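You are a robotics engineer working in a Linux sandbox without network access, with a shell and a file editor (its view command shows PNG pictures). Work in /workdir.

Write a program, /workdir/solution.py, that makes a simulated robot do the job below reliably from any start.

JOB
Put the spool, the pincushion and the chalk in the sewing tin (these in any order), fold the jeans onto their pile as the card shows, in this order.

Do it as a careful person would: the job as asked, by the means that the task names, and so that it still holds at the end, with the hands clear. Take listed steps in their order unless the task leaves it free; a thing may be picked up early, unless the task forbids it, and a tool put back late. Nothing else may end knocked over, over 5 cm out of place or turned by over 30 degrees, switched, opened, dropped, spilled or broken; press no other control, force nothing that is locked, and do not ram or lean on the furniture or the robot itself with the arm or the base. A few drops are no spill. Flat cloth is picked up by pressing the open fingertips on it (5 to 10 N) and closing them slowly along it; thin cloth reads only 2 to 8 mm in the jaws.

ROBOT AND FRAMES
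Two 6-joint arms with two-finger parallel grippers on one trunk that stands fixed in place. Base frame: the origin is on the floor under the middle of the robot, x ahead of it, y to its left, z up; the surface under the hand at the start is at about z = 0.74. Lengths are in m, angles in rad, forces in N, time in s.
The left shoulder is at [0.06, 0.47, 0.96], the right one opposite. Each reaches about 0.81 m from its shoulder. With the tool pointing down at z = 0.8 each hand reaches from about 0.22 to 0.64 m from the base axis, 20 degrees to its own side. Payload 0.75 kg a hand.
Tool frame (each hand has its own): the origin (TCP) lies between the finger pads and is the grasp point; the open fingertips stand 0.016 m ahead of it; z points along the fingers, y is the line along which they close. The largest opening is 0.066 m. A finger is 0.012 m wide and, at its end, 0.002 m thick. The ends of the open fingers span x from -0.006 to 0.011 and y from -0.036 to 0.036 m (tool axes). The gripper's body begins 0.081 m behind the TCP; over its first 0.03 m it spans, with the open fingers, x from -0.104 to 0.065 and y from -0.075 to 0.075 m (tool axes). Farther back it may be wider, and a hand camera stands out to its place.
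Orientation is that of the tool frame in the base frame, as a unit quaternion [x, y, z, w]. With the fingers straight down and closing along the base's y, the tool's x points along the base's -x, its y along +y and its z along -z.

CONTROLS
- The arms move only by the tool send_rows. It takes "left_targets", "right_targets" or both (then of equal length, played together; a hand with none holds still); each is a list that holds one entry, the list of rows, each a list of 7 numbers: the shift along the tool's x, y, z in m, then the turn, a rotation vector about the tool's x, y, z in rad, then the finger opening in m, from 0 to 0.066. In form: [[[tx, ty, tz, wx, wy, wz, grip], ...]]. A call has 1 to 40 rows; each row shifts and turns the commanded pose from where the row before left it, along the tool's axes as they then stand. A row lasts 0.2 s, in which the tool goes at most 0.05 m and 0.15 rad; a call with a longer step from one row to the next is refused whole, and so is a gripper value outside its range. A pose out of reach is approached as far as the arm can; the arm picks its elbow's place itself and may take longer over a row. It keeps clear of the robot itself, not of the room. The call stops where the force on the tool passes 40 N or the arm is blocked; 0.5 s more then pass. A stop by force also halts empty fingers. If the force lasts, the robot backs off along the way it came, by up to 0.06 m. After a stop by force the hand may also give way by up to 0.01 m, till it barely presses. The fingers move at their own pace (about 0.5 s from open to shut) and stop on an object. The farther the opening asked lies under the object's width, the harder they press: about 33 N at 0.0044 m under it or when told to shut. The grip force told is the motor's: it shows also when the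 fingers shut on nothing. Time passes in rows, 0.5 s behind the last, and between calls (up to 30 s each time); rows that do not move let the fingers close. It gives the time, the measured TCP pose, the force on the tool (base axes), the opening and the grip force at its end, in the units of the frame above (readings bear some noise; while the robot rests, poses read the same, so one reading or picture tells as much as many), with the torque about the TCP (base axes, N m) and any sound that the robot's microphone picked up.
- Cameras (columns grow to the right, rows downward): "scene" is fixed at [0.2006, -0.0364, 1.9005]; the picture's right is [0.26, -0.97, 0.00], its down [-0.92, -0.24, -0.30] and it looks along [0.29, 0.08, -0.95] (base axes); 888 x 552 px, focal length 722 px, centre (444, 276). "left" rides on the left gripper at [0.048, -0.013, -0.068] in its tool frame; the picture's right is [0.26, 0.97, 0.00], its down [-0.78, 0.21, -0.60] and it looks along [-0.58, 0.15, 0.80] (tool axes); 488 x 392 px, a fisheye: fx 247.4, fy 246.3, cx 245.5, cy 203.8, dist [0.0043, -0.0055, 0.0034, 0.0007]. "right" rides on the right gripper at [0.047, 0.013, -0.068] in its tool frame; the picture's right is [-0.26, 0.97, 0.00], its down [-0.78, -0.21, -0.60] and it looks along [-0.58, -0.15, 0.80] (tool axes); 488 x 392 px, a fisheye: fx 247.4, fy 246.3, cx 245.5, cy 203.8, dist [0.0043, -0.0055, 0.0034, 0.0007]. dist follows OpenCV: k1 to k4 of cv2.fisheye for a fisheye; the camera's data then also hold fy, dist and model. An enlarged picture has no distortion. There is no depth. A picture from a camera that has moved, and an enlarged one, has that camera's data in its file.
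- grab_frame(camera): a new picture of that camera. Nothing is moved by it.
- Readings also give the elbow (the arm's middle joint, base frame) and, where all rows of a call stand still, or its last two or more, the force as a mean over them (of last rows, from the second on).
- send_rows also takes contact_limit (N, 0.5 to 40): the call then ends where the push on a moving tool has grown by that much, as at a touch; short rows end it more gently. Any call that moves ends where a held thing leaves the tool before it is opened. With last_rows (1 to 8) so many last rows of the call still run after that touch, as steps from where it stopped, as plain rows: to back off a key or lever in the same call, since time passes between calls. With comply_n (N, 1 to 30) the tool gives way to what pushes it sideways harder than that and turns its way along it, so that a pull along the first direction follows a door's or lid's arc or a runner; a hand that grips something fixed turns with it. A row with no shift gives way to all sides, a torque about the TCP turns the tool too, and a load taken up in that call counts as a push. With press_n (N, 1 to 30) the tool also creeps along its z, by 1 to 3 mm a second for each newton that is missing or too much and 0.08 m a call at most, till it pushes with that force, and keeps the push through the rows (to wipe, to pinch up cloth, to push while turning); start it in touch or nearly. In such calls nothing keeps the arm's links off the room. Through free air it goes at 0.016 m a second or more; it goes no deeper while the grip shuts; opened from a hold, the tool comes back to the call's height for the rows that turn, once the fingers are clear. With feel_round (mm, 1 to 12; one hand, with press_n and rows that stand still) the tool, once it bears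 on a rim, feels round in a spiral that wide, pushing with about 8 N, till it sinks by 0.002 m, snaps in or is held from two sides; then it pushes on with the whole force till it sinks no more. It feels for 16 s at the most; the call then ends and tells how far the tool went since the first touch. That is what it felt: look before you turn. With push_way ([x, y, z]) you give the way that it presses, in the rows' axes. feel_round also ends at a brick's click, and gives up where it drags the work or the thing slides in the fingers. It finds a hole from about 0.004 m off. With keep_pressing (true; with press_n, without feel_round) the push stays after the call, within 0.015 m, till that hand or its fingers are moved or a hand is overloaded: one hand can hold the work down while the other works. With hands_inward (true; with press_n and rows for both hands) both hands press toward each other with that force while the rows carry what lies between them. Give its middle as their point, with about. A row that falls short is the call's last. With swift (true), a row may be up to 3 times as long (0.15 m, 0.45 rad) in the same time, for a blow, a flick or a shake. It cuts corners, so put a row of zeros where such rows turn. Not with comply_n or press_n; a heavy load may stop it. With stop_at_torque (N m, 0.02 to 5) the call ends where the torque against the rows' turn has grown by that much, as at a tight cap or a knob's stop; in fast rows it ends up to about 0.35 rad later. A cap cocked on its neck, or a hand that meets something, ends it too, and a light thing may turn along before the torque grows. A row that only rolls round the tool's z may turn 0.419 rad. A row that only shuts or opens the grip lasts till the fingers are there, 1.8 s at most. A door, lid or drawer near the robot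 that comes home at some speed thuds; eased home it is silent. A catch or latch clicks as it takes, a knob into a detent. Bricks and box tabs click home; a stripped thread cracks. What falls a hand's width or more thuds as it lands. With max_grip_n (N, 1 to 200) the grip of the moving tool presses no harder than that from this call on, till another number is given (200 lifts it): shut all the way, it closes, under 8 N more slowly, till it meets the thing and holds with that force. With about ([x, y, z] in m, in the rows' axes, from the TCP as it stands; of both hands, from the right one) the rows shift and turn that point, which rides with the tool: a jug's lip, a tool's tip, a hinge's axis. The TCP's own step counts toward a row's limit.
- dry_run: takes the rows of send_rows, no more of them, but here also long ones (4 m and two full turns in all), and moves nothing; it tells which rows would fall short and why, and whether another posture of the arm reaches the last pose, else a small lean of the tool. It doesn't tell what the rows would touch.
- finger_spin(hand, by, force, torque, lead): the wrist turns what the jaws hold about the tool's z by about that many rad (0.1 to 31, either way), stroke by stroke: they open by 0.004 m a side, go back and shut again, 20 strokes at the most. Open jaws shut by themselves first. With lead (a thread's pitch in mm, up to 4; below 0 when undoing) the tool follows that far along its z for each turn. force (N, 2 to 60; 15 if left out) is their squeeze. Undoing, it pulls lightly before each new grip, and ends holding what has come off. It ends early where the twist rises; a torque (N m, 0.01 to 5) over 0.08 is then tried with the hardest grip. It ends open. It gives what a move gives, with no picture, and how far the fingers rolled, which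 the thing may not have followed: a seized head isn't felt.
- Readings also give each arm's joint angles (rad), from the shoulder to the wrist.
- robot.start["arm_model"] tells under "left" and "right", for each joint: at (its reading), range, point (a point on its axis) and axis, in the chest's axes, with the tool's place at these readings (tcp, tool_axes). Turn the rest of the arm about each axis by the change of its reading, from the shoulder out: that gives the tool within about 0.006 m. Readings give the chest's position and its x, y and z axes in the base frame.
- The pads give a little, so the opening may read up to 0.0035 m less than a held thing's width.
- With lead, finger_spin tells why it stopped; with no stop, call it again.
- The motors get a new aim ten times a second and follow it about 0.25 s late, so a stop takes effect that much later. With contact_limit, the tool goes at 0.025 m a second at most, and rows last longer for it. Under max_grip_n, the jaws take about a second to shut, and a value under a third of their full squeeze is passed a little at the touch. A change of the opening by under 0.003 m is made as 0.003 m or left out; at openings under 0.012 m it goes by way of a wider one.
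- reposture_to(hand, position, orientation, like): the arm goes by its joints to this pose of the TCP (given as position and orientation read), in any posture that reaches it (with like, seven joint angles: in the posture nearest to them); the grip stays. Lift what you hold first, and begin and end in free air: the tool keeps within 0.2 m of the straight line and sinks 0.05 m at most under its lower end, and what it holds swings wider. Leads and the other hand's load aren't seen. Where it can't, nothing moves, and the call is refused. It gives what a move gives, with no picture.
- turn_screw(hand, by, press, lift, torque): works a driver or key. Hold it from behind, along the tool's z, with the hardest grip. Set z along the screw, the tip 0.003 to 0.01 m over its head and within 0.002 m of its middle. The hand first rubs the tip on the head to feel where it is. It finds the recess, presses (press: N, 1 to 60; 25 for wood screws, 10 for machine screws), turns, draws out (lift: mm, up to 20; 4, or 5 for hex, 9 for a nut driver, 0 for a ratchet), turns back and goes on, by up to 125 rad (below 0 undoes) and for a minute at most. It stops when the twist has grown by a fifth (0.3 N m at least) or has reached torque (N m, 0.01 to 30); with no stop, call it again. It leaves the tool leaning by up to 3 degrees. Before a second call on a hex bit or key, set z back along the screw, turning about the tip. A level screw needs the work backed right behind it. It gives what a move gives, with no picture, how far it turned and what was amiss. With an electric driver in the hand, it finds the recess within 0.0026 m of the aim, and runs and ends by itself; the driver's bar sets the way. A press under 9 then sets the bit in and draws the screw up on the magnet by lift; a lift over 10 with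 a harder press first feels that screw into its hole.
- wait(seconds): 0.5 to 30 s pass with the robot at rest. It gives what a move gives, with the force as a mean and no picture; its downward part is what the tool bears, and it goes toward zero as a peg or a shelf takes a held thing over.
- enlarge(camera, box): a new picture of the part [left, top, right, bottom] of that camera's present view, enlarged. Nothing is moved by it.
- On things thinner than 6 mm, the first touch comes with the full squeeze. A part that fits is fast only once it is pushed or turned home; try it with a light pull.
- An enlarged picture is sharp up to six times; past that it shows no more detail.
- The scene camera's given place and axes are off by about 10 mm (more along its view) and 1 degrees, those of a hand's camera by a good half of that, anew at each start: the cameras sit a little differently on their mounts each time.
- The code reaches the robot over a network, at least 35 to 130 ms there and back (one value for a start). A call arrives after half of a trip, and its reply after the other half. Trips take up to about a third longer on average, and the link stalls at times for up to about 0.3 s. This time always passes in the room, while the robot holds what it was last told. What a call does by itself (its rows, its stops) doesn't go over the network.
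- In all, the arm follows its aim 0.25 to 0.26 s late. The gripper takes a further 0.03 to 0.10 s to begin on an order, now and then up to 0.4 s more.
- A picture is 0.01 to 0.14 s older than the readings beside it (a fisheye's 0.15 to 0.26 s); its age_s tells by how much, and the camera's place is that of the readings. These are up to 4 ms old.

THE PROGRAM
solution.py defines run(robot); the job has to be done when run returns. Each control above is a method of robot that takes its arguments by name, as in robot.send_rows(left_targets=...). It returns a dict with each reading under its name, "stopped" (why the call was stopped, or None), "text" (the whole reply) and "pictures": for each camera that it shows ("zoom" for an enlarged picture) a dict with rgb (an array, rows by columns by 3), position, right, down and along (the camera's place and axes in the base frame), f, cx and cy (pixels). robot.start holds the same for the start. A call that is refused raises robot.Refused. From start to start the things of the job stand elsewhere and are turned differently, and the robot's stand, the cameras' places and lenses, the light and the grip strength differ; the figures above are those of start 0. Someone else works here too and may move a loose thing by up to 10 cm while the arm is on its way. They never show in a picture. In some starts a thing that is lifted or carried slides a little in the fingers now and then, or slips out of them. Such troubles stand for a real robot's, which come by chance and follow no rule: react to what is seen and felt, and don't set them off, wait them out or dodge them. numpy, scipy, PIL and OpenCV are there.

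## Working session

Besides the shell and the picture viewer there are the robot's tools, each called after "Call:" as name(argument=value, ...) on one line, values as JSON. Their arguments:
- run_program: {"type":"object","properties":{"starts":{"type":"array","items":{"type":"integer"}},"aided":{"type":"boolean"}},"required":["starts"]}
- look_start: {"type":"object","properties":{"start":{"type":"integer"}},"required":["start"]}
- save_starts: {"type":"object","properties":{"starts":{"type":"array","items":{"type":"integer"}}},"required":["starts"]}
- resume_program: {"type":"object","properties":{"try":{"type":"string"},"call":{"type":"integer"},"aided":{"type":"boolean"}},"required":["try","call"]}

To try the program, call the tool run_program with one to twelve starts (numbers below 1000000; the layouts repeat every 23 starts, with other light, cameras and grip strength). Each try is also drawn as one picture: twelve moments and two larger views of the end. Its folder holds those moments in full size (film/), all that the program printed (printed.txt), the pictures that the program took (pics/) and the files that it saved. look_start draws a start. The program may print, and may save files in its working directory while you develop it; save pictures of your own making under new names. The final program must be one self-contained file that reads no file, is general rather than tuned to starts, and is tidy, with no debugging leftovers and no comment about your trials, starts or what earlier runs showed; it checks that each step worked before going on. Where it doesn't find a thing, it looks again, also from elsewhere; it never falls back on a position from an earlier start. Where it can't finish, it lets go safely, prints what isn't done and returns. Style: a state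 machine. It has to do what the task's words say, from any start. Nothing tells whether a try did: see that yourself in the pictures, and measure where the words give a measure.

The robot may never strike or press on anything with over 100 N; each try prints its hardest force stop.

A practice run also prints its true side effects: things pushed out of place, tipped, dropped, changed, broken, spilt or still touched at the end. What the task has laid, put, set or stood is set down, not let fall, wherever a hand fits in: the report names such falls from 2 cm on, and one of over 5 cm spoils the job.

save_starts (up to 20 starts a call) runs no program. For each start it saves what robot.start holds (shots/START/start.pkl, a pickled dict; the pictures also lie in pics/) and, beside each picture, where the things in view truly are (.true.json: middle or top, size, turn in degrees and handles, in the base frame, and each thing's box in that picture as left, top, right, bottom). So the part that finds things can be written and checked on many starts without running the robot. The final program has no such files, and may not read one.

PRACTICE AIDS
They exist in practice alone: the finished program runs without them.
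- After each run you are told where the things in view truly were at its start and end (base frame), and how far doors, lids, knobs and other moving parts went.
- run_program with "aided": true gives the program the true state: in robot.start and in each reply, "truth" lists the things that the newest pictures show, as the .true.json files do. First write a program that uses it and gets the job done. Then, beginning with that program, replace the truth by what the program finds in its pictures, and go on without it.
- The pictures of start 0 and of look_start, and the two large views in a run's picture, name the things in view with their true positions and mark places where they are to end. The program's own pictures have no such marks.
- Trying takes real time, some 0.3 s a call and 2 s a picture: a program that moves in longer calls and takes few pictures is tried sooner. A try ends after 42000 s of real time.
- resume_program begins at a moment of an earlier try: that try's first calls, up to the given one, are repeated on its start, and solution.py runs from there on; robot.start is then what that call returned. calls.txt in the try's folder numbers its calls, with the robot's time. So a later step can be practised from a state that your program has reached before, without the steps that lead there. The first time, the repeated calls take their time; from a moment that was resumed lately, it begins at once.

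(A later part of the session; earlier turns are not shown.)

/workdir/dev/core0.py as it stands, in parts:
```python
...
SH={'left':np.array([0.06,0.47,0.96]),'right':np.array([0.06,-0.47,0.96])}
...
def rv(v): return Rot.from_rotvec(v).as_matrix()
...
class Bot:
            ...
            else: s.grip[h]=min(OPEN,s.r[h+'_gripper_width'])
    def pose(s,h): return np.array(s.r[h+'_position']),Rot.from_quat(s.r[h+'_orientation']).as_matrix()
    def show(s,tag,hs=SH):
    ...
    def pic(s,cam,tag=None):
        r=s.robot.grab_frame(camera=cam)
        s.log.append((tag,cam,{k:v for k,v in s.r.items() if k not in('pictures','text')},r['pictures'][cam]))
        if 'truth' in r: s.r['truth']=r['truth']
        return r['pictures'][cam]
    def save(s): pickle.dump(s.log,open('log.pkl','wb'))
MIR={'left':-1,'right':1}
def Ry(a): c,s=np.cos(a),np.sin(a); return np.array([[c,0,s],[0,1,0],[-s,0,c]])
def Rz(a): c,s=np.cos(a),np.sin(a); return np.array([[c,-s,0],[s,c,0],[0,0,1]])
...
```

View /workdir/tmp/t.png

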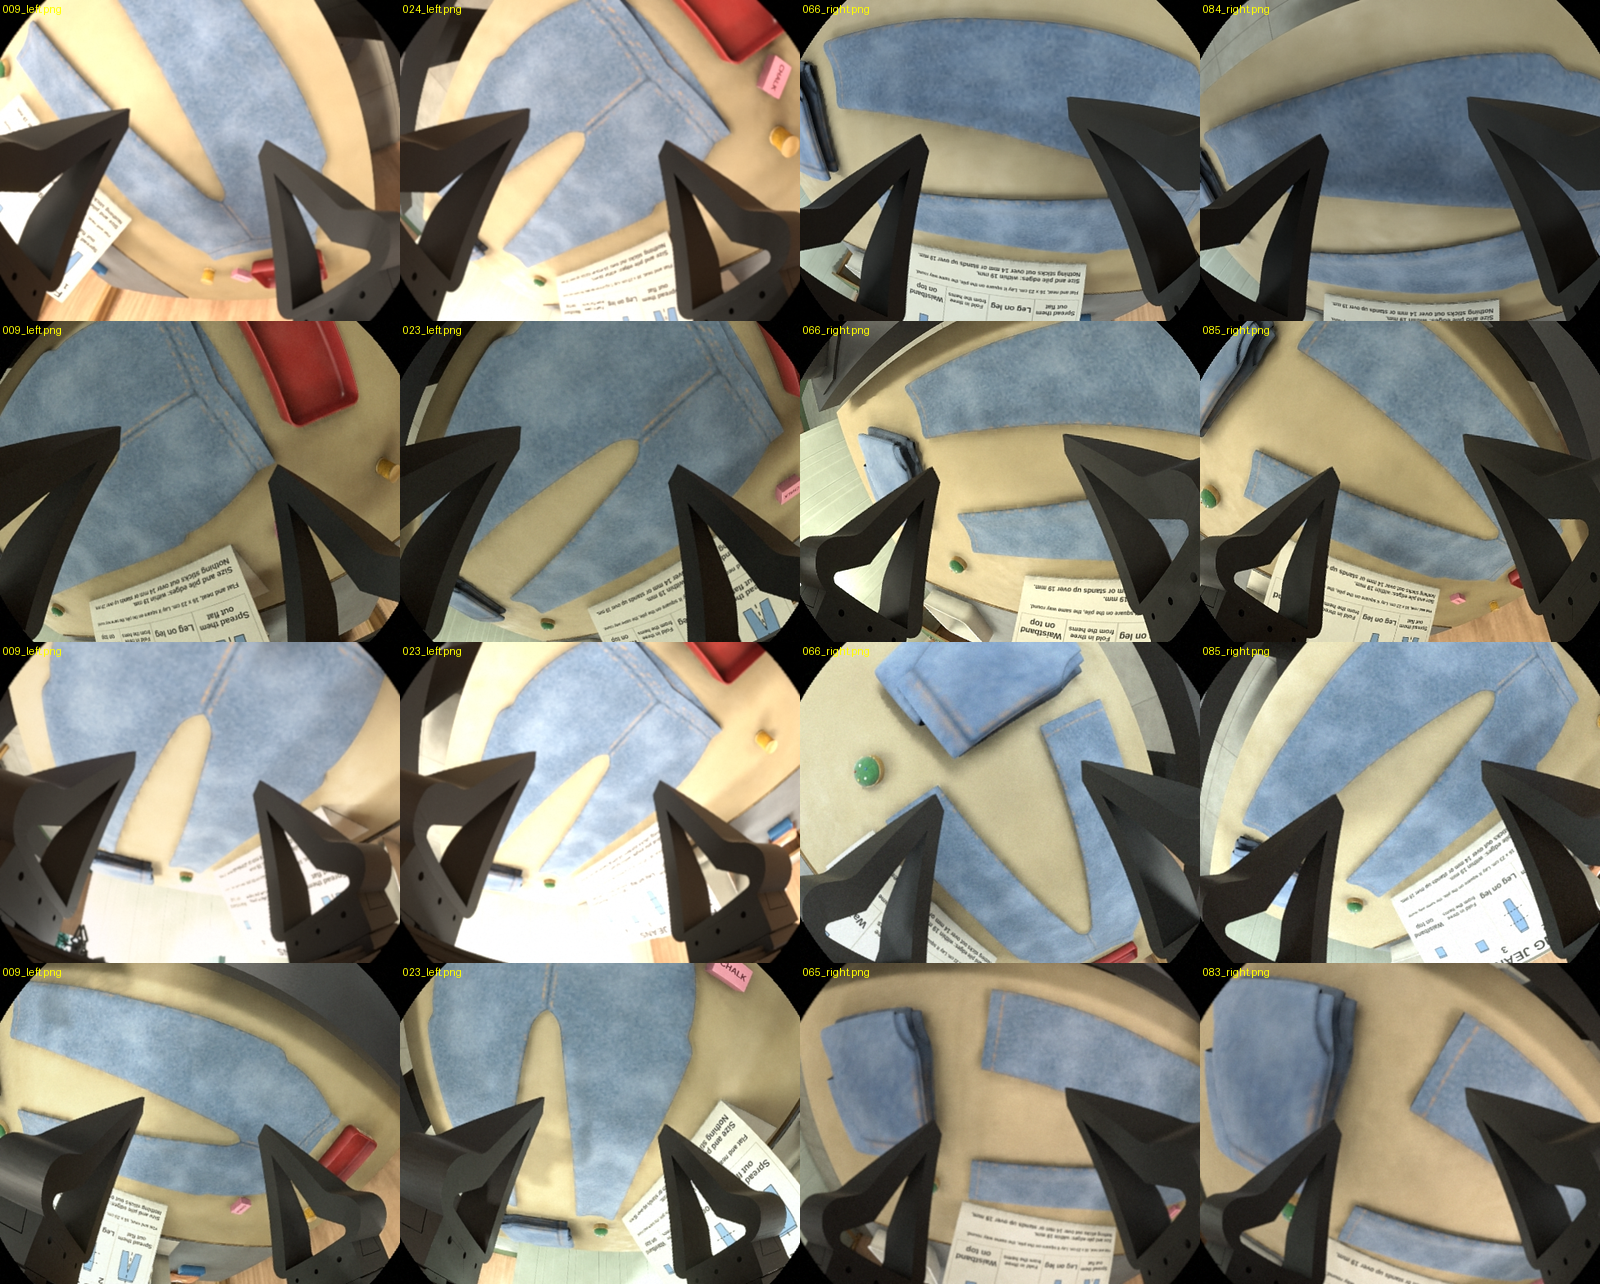

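```bash
cd /workdir; cat > dev/vis0.py <<'E'
import numpy as np, cv2
from scipy import ndimage as ndi
from scipy.spatial.transform import Rotation as Rot
class View:
    def __init__(s,pic):
        s.rgb=pic['rgb']; s.p=np.array(pic['position'],float)
        R=np.array([pic['right'],pic['down'],pic['along']],float).T
        u,_,vt=np.linalg.svd(R); s.R=u@vt
        s.f=np.array([pic['f'],pic.get('fy',pic['f'])]); s.c=np.array([pic['cx'],pic['cy']]); s.k=pic.get('dist') if pic.get('model')=='fisheye' else None
    def local(s,px):
        m=(np.asarray(px,float)+0.5-s.c)/s.f
        if s.k is None:
            d=np.concatenate([m,np.ones_like(m[...,:1])],-1); return d/np.linalg.norm(d,axis=-1,keepdims=True)
        r=np.linalg.norm(m,axis=-1,keepdims=True)+1e-12; t=r.copy()
        for _ in range(4): t=r/(1+s.k[0]*t**2+s.k[1]*t**4+s.k[2]*t**6+s.k[3]*t**8)
        return np.concatenate([m/r*np.sin(t),np.cos(t)],-1)
    def pixel(s,d):
        if s.k is None: return d[...,:2]/np.maximum(d[...,2:],1e-6)*s.f+s.c-0.5
        r=np.linalg.norm(d[...,:2],axis=-1,keepdims=True)+1e-12; t=np.arctan2(r,d[...,2:])
        return d[...,:2]/r*t*(1+s.k[0]*t**2+s.k[1]*t**4+s.k[2]*t**6+s.k[3]*t**8)*s.f+s.c-0.5
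    def project(s,P): return s.pixel((np.asarray(P)-s.p)@s.R)
    def onto(s,px,z):
        d=s.local(px)@s.R.T; return s.p+d*((z-s.p[2])/np.minimum(d[...,2:],-1e-3))
    def ortho(s,x0,x1,y0,y1,z,res=0.001,img=None):
        X,Y=np.meshgrid(np.arange(x1,x0,-res),np.arange(y1,y0,-res),indexing='ij')
        u=s.project(np.stack([X,Y,np.full_like(X,z)],-1)).astype(np.float32)
        return cv2.remap(s.rgb if img is None else img,u[...,0],u[...,1],cv2.INTER_LINEAR)
def blueness(rgb):
    f=cv2.GaussianBlur(rgb.astype(np.float32),(0,0),0.8)
    return (f[...,2]-f[...,0])/(f[...,2]+f[...,0]+30), f
def edge_pixels(v,step=3):
    b,f=blueness(v.rgb)
    cs,_=cv2.findContours((b>0.0).astype(np.uint8),cv2.RETR_LIST,cv2.CHAIN_APPROX_NONE)
    pts=np.concatenate([c[::step,0] for c in cs if len(c)>40]).astype(float)
    bs=cv2.GaussianBlur(b,(0,0),1.5); gy,gx=np.gradient(bs)
    S=lambda im,p: ndi.map_coordinates(im,[p[...,1],p[...,0]],order=1,mode='nearest')
    n=-np.stack([S(gx,pts),S(gy,pts)],-1); n/=np.linalg.norm(n,axis=1,keepdims=True)+1e-9
    t=np.arange(-5,5.1,0.5); P=pts[:,None]+t[None,:,None]*n[:,None]
    prof=S(b,P); lum=S(f.sum(-1)/3,P)
    inn,out=prof[:,:3].mean(1),prof[:,-3:].mean(1)
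    good=(inn>0.04)&(out<-0.05)&(lum.min(1)>45)&(inn-out>0.13)
    H,W=b.shape; good&=(pts[:,0]>6)&(pts[:,0]<W-7)&(pts[:,1]>6)&(pts[:,1]<H-7)
    fr=np.clip((prof-out[:,None])/(inn-out+1e-6)[:,None],0,1)
    off=fr.sum(1)*0.5-5.25
    return (pts+off[:,None]*n)[good], n[good]
E
cat > tmp/outline.py <<'E'
import sys; sys.path.insert(0,'dev')
from vis0 import *
import pickle, json
from PIL import Image
acc=[];
def frame(n):
    t=[x for x in json.load(open(f'shots/{n}/pics/000_scene.true.json'))['things'] if x['name']=='blue jeans'][0]
    c=np.array(t['own_corners'])[:,:2]; hem=(c[0]+c[1])/2; w=(c[2]+c[3])/2
    v=(w-hem)/np.linalg.norm(w-hem); return hem,np.array([[v[1],v[0]],[-v[0],v[1]]]),c
ims=[]
for n in (0,8,10,18,29,31):
    s=pickle.load(open(f'shots/{n}/start.pkl','rb')); v=View(s['pictures']['scene'])
    hem,R,c=frame(n)
    X,Y=np.meshgrid(np.arange(0.22,-0.22,-0.001),np.arange(0.69,-0.04,-0.001),indexing='ij')
    P=np.stack([X,Y],-1)@R.T+hem
    u=v.project(np.concatenate([P,np.full_like(P[...,:1],0.745)],-1)).astype(np.float32)
    im=cv2.remap(v.rgb,u[...,0],u[...,1],cv2.INTER_CUBIC)
    for q in (c-hem)@R: cv2.circle(im,(int((0.69-q[1])*1000),int((0.22-q[0])*1000)),3,(255,0,0),-1)
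    print(n,np.round((c-hem)@R,3).tolist())
    ims.append(im)
Image.fromarray(np.vstack([np.hstack(ims[:2]),np.hstack(ims[2:4])])).save('tmp/t.png')
E
python3 tmp/outline.py
```

```text
0 [[-0.188, -0.0], [0.188, 0.0], [0.125, 0.644], [-0.125, 0.644]]
8 [[-0.188, -0.001], [0.188, 0.001], [0.126, 0.644], [-0.126, 0.644]]
10 [[-0.188, -0.0], [0.188, 0.0], [0.125, 0.644], [-0.125, 0.644]]
18 [[-0.188, -0.0], [0.188, 0.0], [0.126, 0.644], [-0.126, 0.643]]
29 [[-0.188, -0.001], [0.188, 0.001], [0.126, 0.644], [-0.126, 0.643]]
31 [[-0.188, -0.001], [0.188, 0.001], [0.126, 0.644], [-0.126, 0.644]]
```

View /workdir/tmp/t.png

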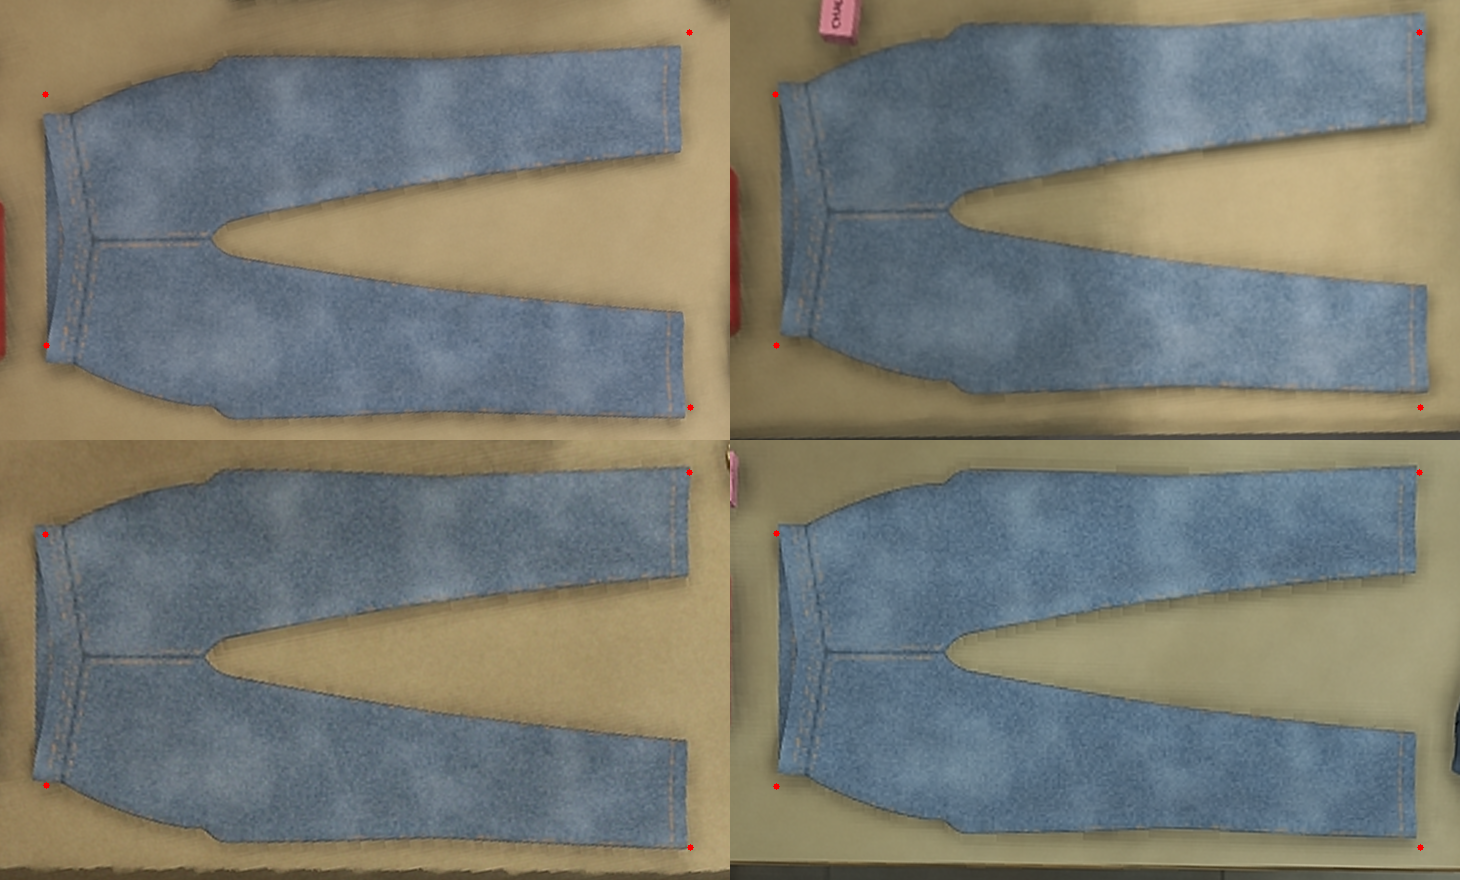

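```bash
cd /workdir; cat > tmp/outline2.py <<'E'
import sys; sys.path.insert(0,'dev')
from vis0 import *
import pickle, json
from PIL import Image
def frame(n):
    t=[x for x in json.load(open(f'shots/{n}/pics/000_scene.true.json'))['things'] if x['name']=='blue jeans'][0]
    c=np.array(t['own_corners'])[:,:2]; hem=(c[0]+c[1])/2; w=(c[2]+c[3])/2
    v=(w-hem)/np.linalg.norm(w-hem); return hem,np.array([[v[1],v[0]],[-v[0],v[1]]]),c
acc=[]
res=0.0005
U,V=np.meshgrid(np.arange(-0.22,0.22001,res),np.arange(-0.04,0.69,res),indexing='ij')
for n in (0,8,10,18,29,31,6):
    s=pickle.load(open(f'shots/{n}/start.pkl','rb')); v=View(s['pictures']['scene'])
    hem,R,c=frame(n)
    px,nn=edge_pixels(v,1); q=(v.onto(px,0.745)[:,:2]-hem)@R
    q=q[(abs(q[:,0])<0.22)&(q[:,1]>-0.03)&(q[:,1]<0.675)]
    def line(sel,ax):
        a=q[sel]; k=np.ones(len(a),bool)
        for i in range(4):
            co=np.polyfit(a[k,ax],a[k,1-ax],1); r=abs(np.polyval(co,a[:,ax])-a[:,1-ax]); k=r<max(0.0015,np.percentile(r,70))
        return np.array([co[0],-1,co[1]]) if ax==0 else np.array([-1,co[0],co[1]])
    v0=np.percentile(q[:,1],1.5); v1=np.percentile(q[:,1],98); um=np.mean(np.percentile(q[:,0],[2,98]))
    lh=line(q[:,1]<v0+0.006,0); lw=line((q[:,1]>v1-0.008)&(abs(q[:,0]-um)<0.11),0)
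    cs=[]
    for sg in(-1,1):
        l=line((sg*(q[:,0]-um)>0.16)&(q[:,1]>v0+0.01)&(q[:,1]<v0+0.12),1); x=np.cross(l,lh); cs.append(x[:2]/x[2])
    for sg in(1,-1):
        l=line((sg*(q[:,0]-um)>0.11)&(q[:,1]>v1-0.026)&(q[:,1]<v1-0.005),1)
        sel=(sg*(q[:,0]-um)>0.11)&(q[:,1]>v1-0.024)&(q[:,1]<v1-0.006); u=np.median(q[sel,0]); cs.append([u,lw[0]*u+lw[2]])
    cs=np.array(cs); print(n,np.round([cs[1,0]-cs[0,0],cs[2,0]-cs[3,0],cs[2:,1].mean()-cs[:2,1].mean()],4))
    Hm=cv2.getPerspectiveTransform(np.float32([[-.188,0],[.188,0],[.1255,.644],[-.1255,.644]]),np.float32(cs))
    P=cv2.perspectiveTransform(np.stack([U,V],-1).reshape(1,-1,2),Hm).reshape(*U.shape,2)@R.T+hem
    u=v.project(np.concatenate([P,np.full_like(P[...,:1],0.745)],-1)).astype(np.float32)
    b,f=blueness(v.rgb); m=cv2.remap(b,u[...,0],u[...,1],cv2.INTER_LINEAR)
    i,o=np.median(m[m>0.03]),np.median(m[m<-0.05]); acc.append(np.clip((m-o)/(i-o),0,1))
m=np.median(acc,0); ms=(m+m[::-1])/2
c=max(cv2.findContours((ms>0.5).astype(np.uint8),cv2.RETR_LIST,cv2.CHAIN_APPROX_NONE)[0],key=len)
a=cv2.approxPolyDP(c,1.5,True)[:,0]; a=np.stack([U[a[:,1],0],V[0,a[:,0]]],1)
print(np.round(a[a[:,0]>-0.003],4).tolist())
print(np.abs((m>0.5).astype(int)-(m[::-1]>0.5)).sum()*res*res/3.0)
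E
python3 tmp/outline2.py
```

```text
0 [0.371  0.2489 0.6356]
8 [0.3783 0.2532 0.6454]
10 [0.3804 0.2559 0.6522]
18 [0.3711 0.2502 0.637 ]
29 [0.3788 0.2551 0.6492]
31 [0.3748 0.2512 0.6416]
6 [0.3727 0.2512 0.6406]
[[-0.001, 0.4765], [0.0045, 0.475], [0.0105, 0.4695], [0.016, 0.4625], [0.0185, 0.4565], [0.022, 0.4435], [0.023, 0.4315], [0.0275, 0.415], [0.0315, 0.3855], [0.0355, 0.37], [0.039, 0.3435], [0.0455, 0.314], [0.0455, 0.305], [0.0485, 0.294], [0.0485, 0.2855], [0.0545, 0.2575], [0.0575, 0.224], [0.06, 0.2165], [0.06, 0.1995], [0.0625, 0.189], [0.063, 0.1775], [0.0655, 0.168], [0.0665, 0.15], [0.0685, 0.143], [0.0715, 0.102], [0.0745, 0.093], [0.074, 0.0805], [0.0765, 0.0655], [0.0765, 0.052], [0.0785, 0.044], [0.079, 0.0255], [0.08, 0.02], [0.0825, 0.016], [0.081, 0.0095], [0.0815, 0.0035], [0.083, 0.0015], [0.087, 0.0], [0.1465, 0.001], [0.1815, -0.0005], [0.1855, 0.0005], [0.188, 0.004], [0.188, 0.0095], [0.1865, 0.014], [0.187, 0.0505], [0.184, 0.08], [0.1835, 0.127], [0.1815, 0.1365], [0.1815, 0.1715], [0.1805, 0.1905], [0.1785, 0.2005], [0.1795, 0.2155], [0.178, 0.2335], [0.178, 0.283], [0.1795, 0.288], [0.1795, 0.3265], [0.181, 0.3365], [0.182, 0.362], [0.1825, 0.4565], [0.1785, 0.4665], [0.1695, 0.4785], [0.168, 0.4825], [0.1685, 0.4955], [0.1585, 0.5395], [0.154, 0.5495], [0.152, 0.5595], [0.138, 0.5935], [0.127, 0.614], [0.1245, 0.6255], [0.125, 0.6385], [0.1235, 0.6435], [0.121, 0.645], [0.0905, 0.643]]
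0.0018328333333333332
```

```bash
cd /workdir; cat >> dev/vis0.py <<'E'
HALF=np.array([(0,0.4765),(0.0105,0.4695),(0.0185,0.4565),(0.023,0.4315),(0.0315,0.3855),(0.039,0.3435),(0.0485,0.29),(0.0575,0.224),(0.0665,0.15),(0.0745,0.085),(0.0825,0),(0.188,0),(0.187,0.05),(0.1835,0.115),(0.1795,0.2),(0.178,0.255),(0.1795,0.32),(0.182,0.37),(0.1825,0.4565),(0.1785,0.4665),(0.1685,0.480),(0.1685,0.4955),(0.1585,0.5395),(0.152,0.5595),(0.138,0.5935),(0.127,0.614),(0.125,0.6255),(0.1255,0.644),(0,0.644)])
OUTLINE=np.vstack([HALF,HALF[-2:0:-1]*[-1,1]])
def nearest(poly,q,n=None):
    a=poly; e=np.roll(poly,-1,0)-a; L=(e*e).sum(1)
    t=np.clip(((q[:,None]-a)*e).sum(-1)/L,0,1); f=a+t[...,None]*e; d=np.linalg.norm(q[:,None]-f,axis=-1)
    N=np.stack([e[:,1],-e[:,0]],1)/np.sqrt(L)[:,None]
    if n is not None: d=d+(n@N.T<0.6)*1.0
    k=d.argmin(1); i=np.arange(len(q)); return f[i,k],N[k],d[i,k]
E
cat > tmp/fitpose.py <<'E'
import sys; sys.path.insert(0,'dev')
from vis0 import *
import pickle, json
from scipy.optimize import least_squares
exec(open('dev/core0.py').read())
def frame(n):
    t=[x for x in json.load(open(f'shots/{n}/pics/000_scene.true.json'))['things'] if x['name']=='blue jeans'][0]
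    c=np.array(t['own_corners'])[:,:2]; hem=(c[0]+c[1])/2; w=(c[2]+c[3])/2
    v=(w-hem)/np.linalg.norm(w-hem); return hem,np.array([[v[1],v[0]],[-v[0],v[1]]]),c
out={}
for n in (0,1,3,8):
    hem,RJ,c=frame(n); poly=OUTLINE@RJ.T+hem
    log=pickle.load(open(f'runs/005_start{n}/log.pkl','rb')); res=[]; last={}
    for tag,cam,r,pic in log[1:]:
        v=View(pic); px,nn=edge_pixels(v); d=v.local(px); d2=v.local(px+nn[:,::-1]*[1,-1]*2)
        tcp=np.array(r[cam+'_position']); x=np.zeros(6)
        if cam in last: x=np.median(last[cam],0)
        def onto(x,d):
            Q=rv(x[3:]); p=tcp+x[:3]+Q@(v.p-tcp); w=d@(Q@v.R).T; s=(0.746-p[2])/np.minimum(w[:,2],-1e-3); return (p+w*s[:,None])[:,:2],s,w
        for gate in (0.06,0.04,0.025,0.015,0.008,0.006,0.005):
            q,s,w=onto(x,d); t=onto(x,d2)[0]-q; N=np.stack([t[:,1],-t[:,0]],1); N/=np.linalg.norm(N,axis=1,keepdims=True)+1e-12
            f,NN,dist=nearest(poly,q,-N); 
            f2,NN2,dist2=nearest(poly,q,N)
            if (dist2<gate).sum()>(dist<gate).sum(): f,NN,dist=f2,NN2,dist2; sg=1
            else: sg=-1
            k=(dist<gate*np.maximum(1,s/0.3))&(w[:,2]<-0.35)
            sig=0.0005+s[k]/247*0.7/np.abs(w[k,2])**0.7+0.003*np.abs((NN[k]*w[k,:2]).sum(1)/w[k,2])*0.5
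            fun=lambda x: np.r_[((onto(x,d[k])[0]-f[k])*NN[k]).sum(1)/sig/2,x[:3]/0.02,x[3:]/0.1]
            o=least_squares(fun,x,loss='soft_l1'); x=o.x
        cov=np.linalg.inv(o.jac.T@o.jac); last.setdefault(cam,[]).append(x)
        q=np.array(r[cam+'_joint angles']); m=MIR[cam]; a=q[[0,1,3,4,5,6]]*[m,1,1,m,1,m]
        res.append(dict(h=cam,x=x,cov=cov,a=a,r=r,d=d[k],f=f[k],N=NN[k],sig=sig,vp=v.p,vR=v.R,cmd=tag))
        if n in(0,3) and len(last[cam])<9: print(n,cam[0],sg,k.sum(),len(k),'rms',np.round(np.sqrt(np.mean((o.fun[:-6]*sig*2)**2))*1000,1),np.round(x[:3]*1000,1),np.round(np.degrees(x[3:]),1),'sd',np.round(np.sqrt(np.diag(cov))*[1000,1000,1000,57,57,57],1),np.round(a,2))
    out[n]=res
pickle.dump(out,open('tmp/poses.pkl','wb'))
E
python3 tmp/fitpose.py
```

```text
0 l 1 292 361 rms 0.9 [ 4.8 -4.6  1.2] [-1.1 -1.   1.7] sd [0.8 1.4 0.9 0.3 0.3 0.2] [-0.67  0.65  1.18 -0.09  1.4  -0.25]
0 l 1 205 264 rms 1.0 [-0.1 -2.3 -0. ] [-1.7 -1.   1. ] sd [1.3 2.7 1.3 0.5 0.4 0.3] [-0.99  0.93  0.62  0.14  1.88 -1.45]
0 l 1 286 406 rms 1.1 [-2.6 -2.   4.6] [-2.6 -0.   0.5] sd [1.  2.4 1.2 0.3 0.3 0.2] [-1.07  0.62  1.16  0.14  1.17 -1.78]
0 l 1 233 328 rms 0.9 [ 5.  -6.7  2.5] [-1.5 -1.3  1.5] sd [1.4 1.6 1.  0.4 0.3 0.2] [-0.56  0.45  1.46  0.01  1.21  0.68]
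0 l 1 208 305 rms 1.0 [ 0.4 -4.1  5.1] [-1.8 -0.3  1.5] sd [2.2 3.8 2.6 0.5 0.5 0.2] [-1.02  0.57  1.   -0.11  1.77 -1.58]
0 l 1 253 361 rms 1.7 [-3.8 -2.   5.4] [-2.9  0.9  0.3] sd [0.6 3.  1.6 0.4 0.3 0.4] [-1.18  0.52  1.55  0.39  0.77 -1.76]
0 l 1 296 381 rms 1.3 [ 5.6 -6.1  1.8] [-1.5 -1.4  1.5] sd [2.2 1.1 1.3 0.3 0.5 0.1] [-0.43  0.34  1.45 -0.02  1.31  1.32]
0 l 1 210 263 rms 1.6 [25.7 -6.2 11.7] [-0.8  3.8  3.5] sd [2.  2.3 2.1 0.6 0.4 0.4] [-0.48  0.32  1.69 -0.05  1.12  0.14]
0 r 1 252 273 rms 1.2 [13.4 13.9  0.9] [-1.   0.9 -1.5] sd [0.8 3.  1.7 0.3 0.4 0.3] [ 0.94  0.7   1.24 -0.31  1.49  0.56]
0 r 1 394 420 rms 1.7 [ 1.3  8.1 -6.9] [-0.6  0.2 -1.2] sd [1.1 1.  0.7 0.1 0.3 0.1] [ 0.65  0.49  1.3  -0.16  1.48 -0.84]
0 r 1 285 297 rms 1.2 [ 0.7 16.7 -9.3] [-0.6 -0.  -1.3] sd [0.7 2.6 0.7 0.2 0.3 0.1] [ 0.73  0.99  0.7  -0.23  1.65 -0.77]
0 r 1 445 478 rms 1.4 [13.4  7.2 -4. ] [-0.9  0.2 -1.3] sd [0.7 2.2 0.8 0.2 0.2 0.1] [ 1.    0.66  1.17 -0.08  1.42  0.69]
0 r 1 244 267 rms 0.6 [10.2  5.6 -6.4] [-1.1  1.4 -1.1] sd [1.2 2.6 0.8 0.4 0.5 0.3] [ 0.62  1.01  0.65 -0.03  1.82  0.  ]
0 r 1 431 451 rms 1.2 [12.2  8.3 -4.2] [-0.9  0.2 -1.4] sd [1.2 2.1 1.  0.2 0.3 0.1] [0.97 0.55 1.08 0.   1.53 0.42]
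0 r 1 306 323 rms 1.3 [ 7.9 10.1 -6.3] [-1.2  0.4 -1.4] sd [1.  1.6 0.9 0.2 0.3 0.2] [ 0.65  0.46  1.42  0.    1.4  -0.18]
0 r 1 294 390 rms 1.1 [ 8.   6.  -6.6] [-1.   0.1 -1.1] sd [1.4 2.6 1.5 0.4 0.4 0.2] [ 0.87  0.54  1.24 -0.    1.87  0.01]
3 l 1 250 298 rms 1.0 [ 2.7  7.3 10. ] [0.9 2.5 2.4] sd [0.9 1.5 1.6 0.4 0.4 0.3] [-0.65  0.52  1.5  -0.08  1.01 -0.26]
3 l 1 294 379 rms 1.6 [4.4 5.6 8.2] [-1.9  2.5  1.7] sd [3.  1.4 2.  0.3 0.5 0.1] [-0.46  0.07  1.58  0.1   1.28  1.3 ]
3 l 1 229 307 rms 0.7 [5.  7.4 9.2] [-1.   2.6  2.1] sd [1.1 1.4 0.7 0.4 0.3 0.3] [-0.53  0.47  1.61 -0.32  0.85  1.14]
3 l 1 321 451 rms 1.1 [ 3.6 10.2  9.5] [1.7 3.  1.6] sd [1.4 3.5 1.4 0.4 0.3 0.2] [-1.1   0.61  0.93  0.04  1.36 -1.19]
3 l 1 260 361 rms 1.4 [ 5.4  5.2 14.9] [1.2 2.6 2.1] sd [1.9 2.9 2.1 0.4 0.5 0.2] [-0.97  0.44  1.27  0.18  1.63 -0.75]
3 l 1 338 444 rms 1.2 [ 5.4  7.8 13.4] [1.4 2.2 1.8] sd [1.6 2.5 1.9 0.3 0.4 0.2] [-1.    0.42  1.27  0.05  1.52 -0.46]
3 l 1 273 326 rms 1.1 [ 4.7  4.2 12.1] [1.  2.4 2. ] sd [1.1 1.8 0.9 0.3 0.3 0.2] [-0.7   0.55  1.28  0.05  1.4  -0.27]
3 l 1 328 398 rms 1.2 [2.6 9.2 8.8] [1.1 2.3 1.2] sd [1.4 1.8 1.2 0.3 0.4 0.1] [-0.78  0.91  0.53 -0.05  1.65 -0.63]
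3 r 1 403 456 rms 1.1 [ 4.7  5.8 -8. ] [-0.6 -0.6  0.9] sd [1.2 2.2 1.1 0.2 0.3 0.1] [0.89 0.41 1.29 0.01 1.43 0.33]
3 r 1 240 461 rms 1.0 [ -2.4   4.5 -12.7] [-1.1 -2.1  1. ] sd [2.2 1.2 1.5 0.3 0.4 0.2] [ 0.12  0.63  0.99  0.12  1.97 -1.75]
3 r 1 325 333 rms 1.4 [  2.8  16.7 -10.1] [-1.4 -2.4  1. ] sd [1.3 3.5 0.8 0.2 0.3 0.2] [ 0.45  0.42  1.35  0.21  1.23 -1.44]
3 r 1 282 414 rms 1.5 [  2.2   0.2 -10.5] [-0.9 -1.5  1.5] sd [1.9 0.8 1.1 0.2 0.4 0.1] [ 0.42  0.53  1.2  -0.11  1.73 -0.88]
3 r 1 403 522 rms 1.5 [ 2.6  4.8 -7.7] [-0.1  0.   1. ] sd [0.7 2.1 1.3 0.2 0.3 0.1] [ 0.92  0.54  1.38 -0.01  1.57  0.59]
3 r 1 320 330 rms 1.0 [  3.1  13.9 -12.3] [-0.9 -1.8  1.2] sd [0.8 2.4 0.6 0.2 0.2 0.2] [ 0.69  0.92  0.69  0.02  1.55 -0.68]
3 r 1 274 362 rms 1.5 [ 4.   4.8 -8.2] [-1.7 -1.   0.9] sd [1.2 1.4 0.9 0.3 0.3 0.2] [ 0.46  0.38  1.57  0.09  1.16 -0.44]
3 r 1 296 326 rms 0.9 [ 3.7  9.2 -6.1] [-0.4  0.8  1.2] sd [0.8 2.8 1.1 0.4 0.3 0.2] [ 0.76  0.68  1.24 -0.07  1.26  0.76]
```

```bash
cd /workdir; cat > tmp/fitmodel.py <<'E'
import sys; sys.path.insert(0,'dev')
import pickle
exec(open('dev/core0.py').read())
out=pickle.load(open('tmp/poses.pkl','rb'))
def chain(h,a):
    R=Rz(a[0]); ax=[np.array([0,0,1.]),R[:,1]]; pt=[SH[h],SH[h]]
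    R=R@Ry(a[1]); p=SH[h]+R@[0.06,0,0.3]; ax.append(R[:,1]); pt.append(p); R=R@Ry(a[2]); p=p+0.3*R[:,2]
    ax.append(R[:,2]); pt.append(p); R=R@Rz(a[3]); ax.append(R[:,1]); pt.append(p); R=R@Ry(a[4]); ax.append(R[:,2]); pt.append(p); R=R@Rz(a[5])
    return np.array(ax),np.array(pt),p+0.1997*R[:,2],R
def cols(e,prev,opts):
    h=e['h']; ax,pt,tcp,R=chain(h,e['a']); J=np.array([np.r_[np.cross(w,tcp-p),w] for w,p in zip(ax,pt)]).T
    C=[];P=[];N=[]
    def add(c,p,n): C.append(c);P.append(p);N.append(n)
    for i in range(6): add(J[:,i],0.04,f'off{i}')
    for i in range(3): add(np.r_[R[:,i],0,0,0],0.005,f'cp{i}')
    for i in range(3): add(np.r_[np.cross(R[:,i],tcp-e['vp']),R[:,i]],0.01,f'cr{i}')
    com=pt[4]+0.09*R[:,2]-0.015*R[:,0]
    masses=[(0.8,(pt[1]+pt[2])/2,1),(0.6,(pt[2]+pt[4])/2,2),(0.8,com,5)]
    tau=np.array([sum(np.cross(c-pt[i],[0,0,-9.8*m])@ax[i] for m,c,k in masses if k>=i) for i in range(6)])
    if 'g' in opts:
        for i in (1,2,3,4): add(J[:,i]*tau[i],[0,0.005,0.008,0.04,0.04][i],f'g{i}')
    if 's' in opts:
        for i in (3,4,5): add(J[:,i]*np.tanh(tau[i]/0.05),0.015,f's{i}')
    if 'b' in opts:
        for i in range(6): add(J[:,i]*(np.tanh((e['a'][i]-prev['a'][i])/0.02) if prev else 0),0.015,f'b{i}')
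    if 'k' in opts:
        for i in range(6): add(J[:,i]*(e['a'][i]-[-0.7*-MIR[h],0.6,1.2,0,1.4,0][i]),0.015,f'k{i}')
    if 'B' in opts:
        for i in range(3): add(np.r_[np.eye(3)[i],0,0,0],0.005,f'B{i}')
        for i in range(2): add(np.r_[np.cross(np.eye(3)[i],tcp-SH[h]),np.eye(3)[i]],0.01,f'Br{i}')
    return np.array(C).T,np.array(P),N
for opts in ('','g','s','b','k','B','gs','gsb','gsbkB'):
    tot=[];pars=[]
    for n,res in out.items():
        for h in SH:
            E=[e for e in res if e['h']==h]; A=[];y=[];Cs=[]
            for i,e in enumerate(E):
                C,P,N=cols(e,E[i-1] if i else None,opts); W=np.linalg.cholesky(np.linalg.inv(e['cov']+np.diag([.001**2]*3+[.002**2]*3))).T
                A.append(W@C); y.append(W@e['x']); Cs.append(C)
            w=np.ones(len(E))
            for it in range(6):
                th=np.linalg.lstsq(np.vstack([a*k for a,k in zip(A,w)]+[np.diag(1/P)]),np.concatenate([a*k for a,k in zip(y,w)]+[0*P]),rcond=None)[0]
                chi=np.array([np.sum((a@th-b)**2) for a,b in zip(A,y)]); w=1/np.sqrt(1+chi/20)
            r=np.array([e['x']-C@th for e,C in zip(E,Cs)])
            tot.append(np.r_[np.median(chi),np.median(abs(r),0)*1.48*[1000,1000,1000,57,57,57]]); pars.append(th)
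    print(repr(opts),np.round(np.mean(tot,0),2))
    if opts in('gsb',):
        for i,nm in enumerate(N): print('  ',nm,np.round(np.array(pars)[:,i]*(1000 if nm[:2]=='cp' else 57.3),2))
E
python3 tmp/fitmodel.py
```

```text
'' [3.63 1.54 1.94 1.71 0.25 0.4  0.17]
'g' [3.23 1.34 1.96 1.5  0.23 0.38 0.18]
's' [3.45 1.51 1.99 1.76 0.26 0.4  0.15]
'b' [3.27 1.47 1.98 1.64 0.25 0.4  0.16]
'k' [2.67 1.39 2.03 1.55 0.24 0.37 0.13]
'B' [1.94 1.03 1.52 0.98 0.21 0.3  0.16]
'gs' [3.09 1.34 1.95 1.5  0.25 0.36 0.16]
'gsb' [2.74 1.35 1.97 1.43 0.24 0.37 0.16]
   off0 [-0.28 -0.17  0.22 -1.59  1.2   0.54  0.1  -0.59]
   off1 [-1.32  1.79  1.5   0.35  1.68  0.17 -0.66  0.49]
   off2 [ 0.74 -1.08 -0.63  0.5  -1.16  0.84  0.74  0.45]
   off3 [-0.51 -0.29  1.1   4.23 -1.93 -0.86 -0.66  1.04]
   off4 [-1.86  0.71  1.42 -0.32  2.33 -1.09 -0.51  0.31]
   off5 [-1.5   1.07  2.55 -2.7  -0.27 -0.4  -0.97 -1.22]
   cp0 [ -2.03  -9.94 -10.27  -0.08  -0.71  -1.81   9.59   3.27]
   cp1 [ 3.4   1.31  5.73 -0.48  3.67 -0.99 -3.12  1.36]
   cp2 [ -0.9   -0.65   8.01  -4.77 -14.44   7.57  -4.58  -1.28]
   cr0 [ 0.24  0.    0.67 -0.59 -0.69  0.28 -0.1  -0.09]
   cr1 [ 0.07 -0.12  0.47  0.44 -0.23  0.73  0.52  0.74]
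   cr2 [-0.12  0.03  0.13 -0.16 -0.07 -0.02 -0.05 -0.08]
   g1 [ 0.12 -0.08 -0.05 -0.02 -0.06  0.01  0.06 -0.01]
   g2 [-0.08  0.01 -0.13 -0.16 -0.09 -0.32 -0.18 -0.31]
   g3 [ 0.63 -0.81 -1.17  0.25 -0.84 -0.04  0.01  0.3 ]
   g4 [-0.32 -0.51 -0.97 -0.57 -0.11  0.37  0.66 -0.05]
   s3 [ 0.    0.08  0.04 -0.03 -0.04  0.1   0.05 -0.08]
   s4 [-0.02 -0.    0.07  0.04  0.03  0.02 -0.05  0.05]
   s5 [-0.11 -0.03  0.11  0.04  0.01  0.07  0.14  0.35]
   b0 [ 0.02 -0.06 -0.03  0.01  0.02 -0.01  0.02 -0.01]
   b1 [-0.02 -0.02 -0.02  0.03  0.02  0.   -0.03 -0.01]
   b2 [-0.02  0.05 -0.01  0.02  0.05 -0.01 -0.07 -0.05]
   b3 [-0.01 -0.   -0.06 -0.04  0.   -0.01  0.   -0.04]
   b4 [-0.11  0.07 -0.05 -0.   -0.02 -0.   -0.06 -0.03]
   b5 [-0.09 -0.02 -0.09 -0.01 -0.06  0.01 -0.05  0.01]
'gsbkB' [1.56 1.05 1.48 1.04 0.19 0.28 0.11]
```

```bash
cd /workdir; cat > tmp/tips.py <<'E'
import sys; sys.path.insert(0,'dev')
from vis0 import *
import pickle
from PIL import Image
rows=[]
for n in (0,1,3):
    log=pickle.load(open(f'runs/005_start{n}/log.pkl','rb')); row=[]
    for h in('left','right'):
        L=[l for l in log if l[1]==h][:8]
        im=np.median([l[3]['rgb'] for l in L],0).astype(np.uint8)
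        v=View(L[0][3]); r=L[0][2]; R=Rot.from_quat(r[h+'_orientation']).as_matrix(); p=np.array(r[h+'_position'])
        if n==0: print(h,R.T@(v.p-p),R.T@v.R)
        big=cv2.resize(im[100:260,90:400],None,fx=2.8,fy=2.8,interpolation=cv2.INTER_CUBIC)
        for x in(-0.006,0.011):
            for y in(-0.033,0.033):
                u=(v.project(p+R@[x,y,0.016])-[90,100]+0.5)*2.8; cv2.circle(big,tuple(int(a) for a in u),3,(255,0,0) if x<0 else (0,255,0),-1)
        row.append(big)
    rows.append(np.hstack(row))
Image.fromarray(np.vstack(rows)).save('tmp/t.png')
E
python3 tmp/tips.py
```

```text
left [ 0.04804999 -0.01263301 -0.06740835] [[ 0.257815   -0.77458395 -0.57753885]
 [ 0.96619379  0.2060755   0.1549272 ]
 [-0.00098751 -0.59795701  0.80152756]]
right [ 0.04780843  0.01184738 -0.06770682] [[-2.56345201e-01 -7.75415942e-01 -5.77076472e-01]
 [ 9.66584916e-01 -2.06176114e-01 -1.52331905e-01]
 [-8.58797116e-04 -5.96842966e-01  8.02357611e-01]]
```

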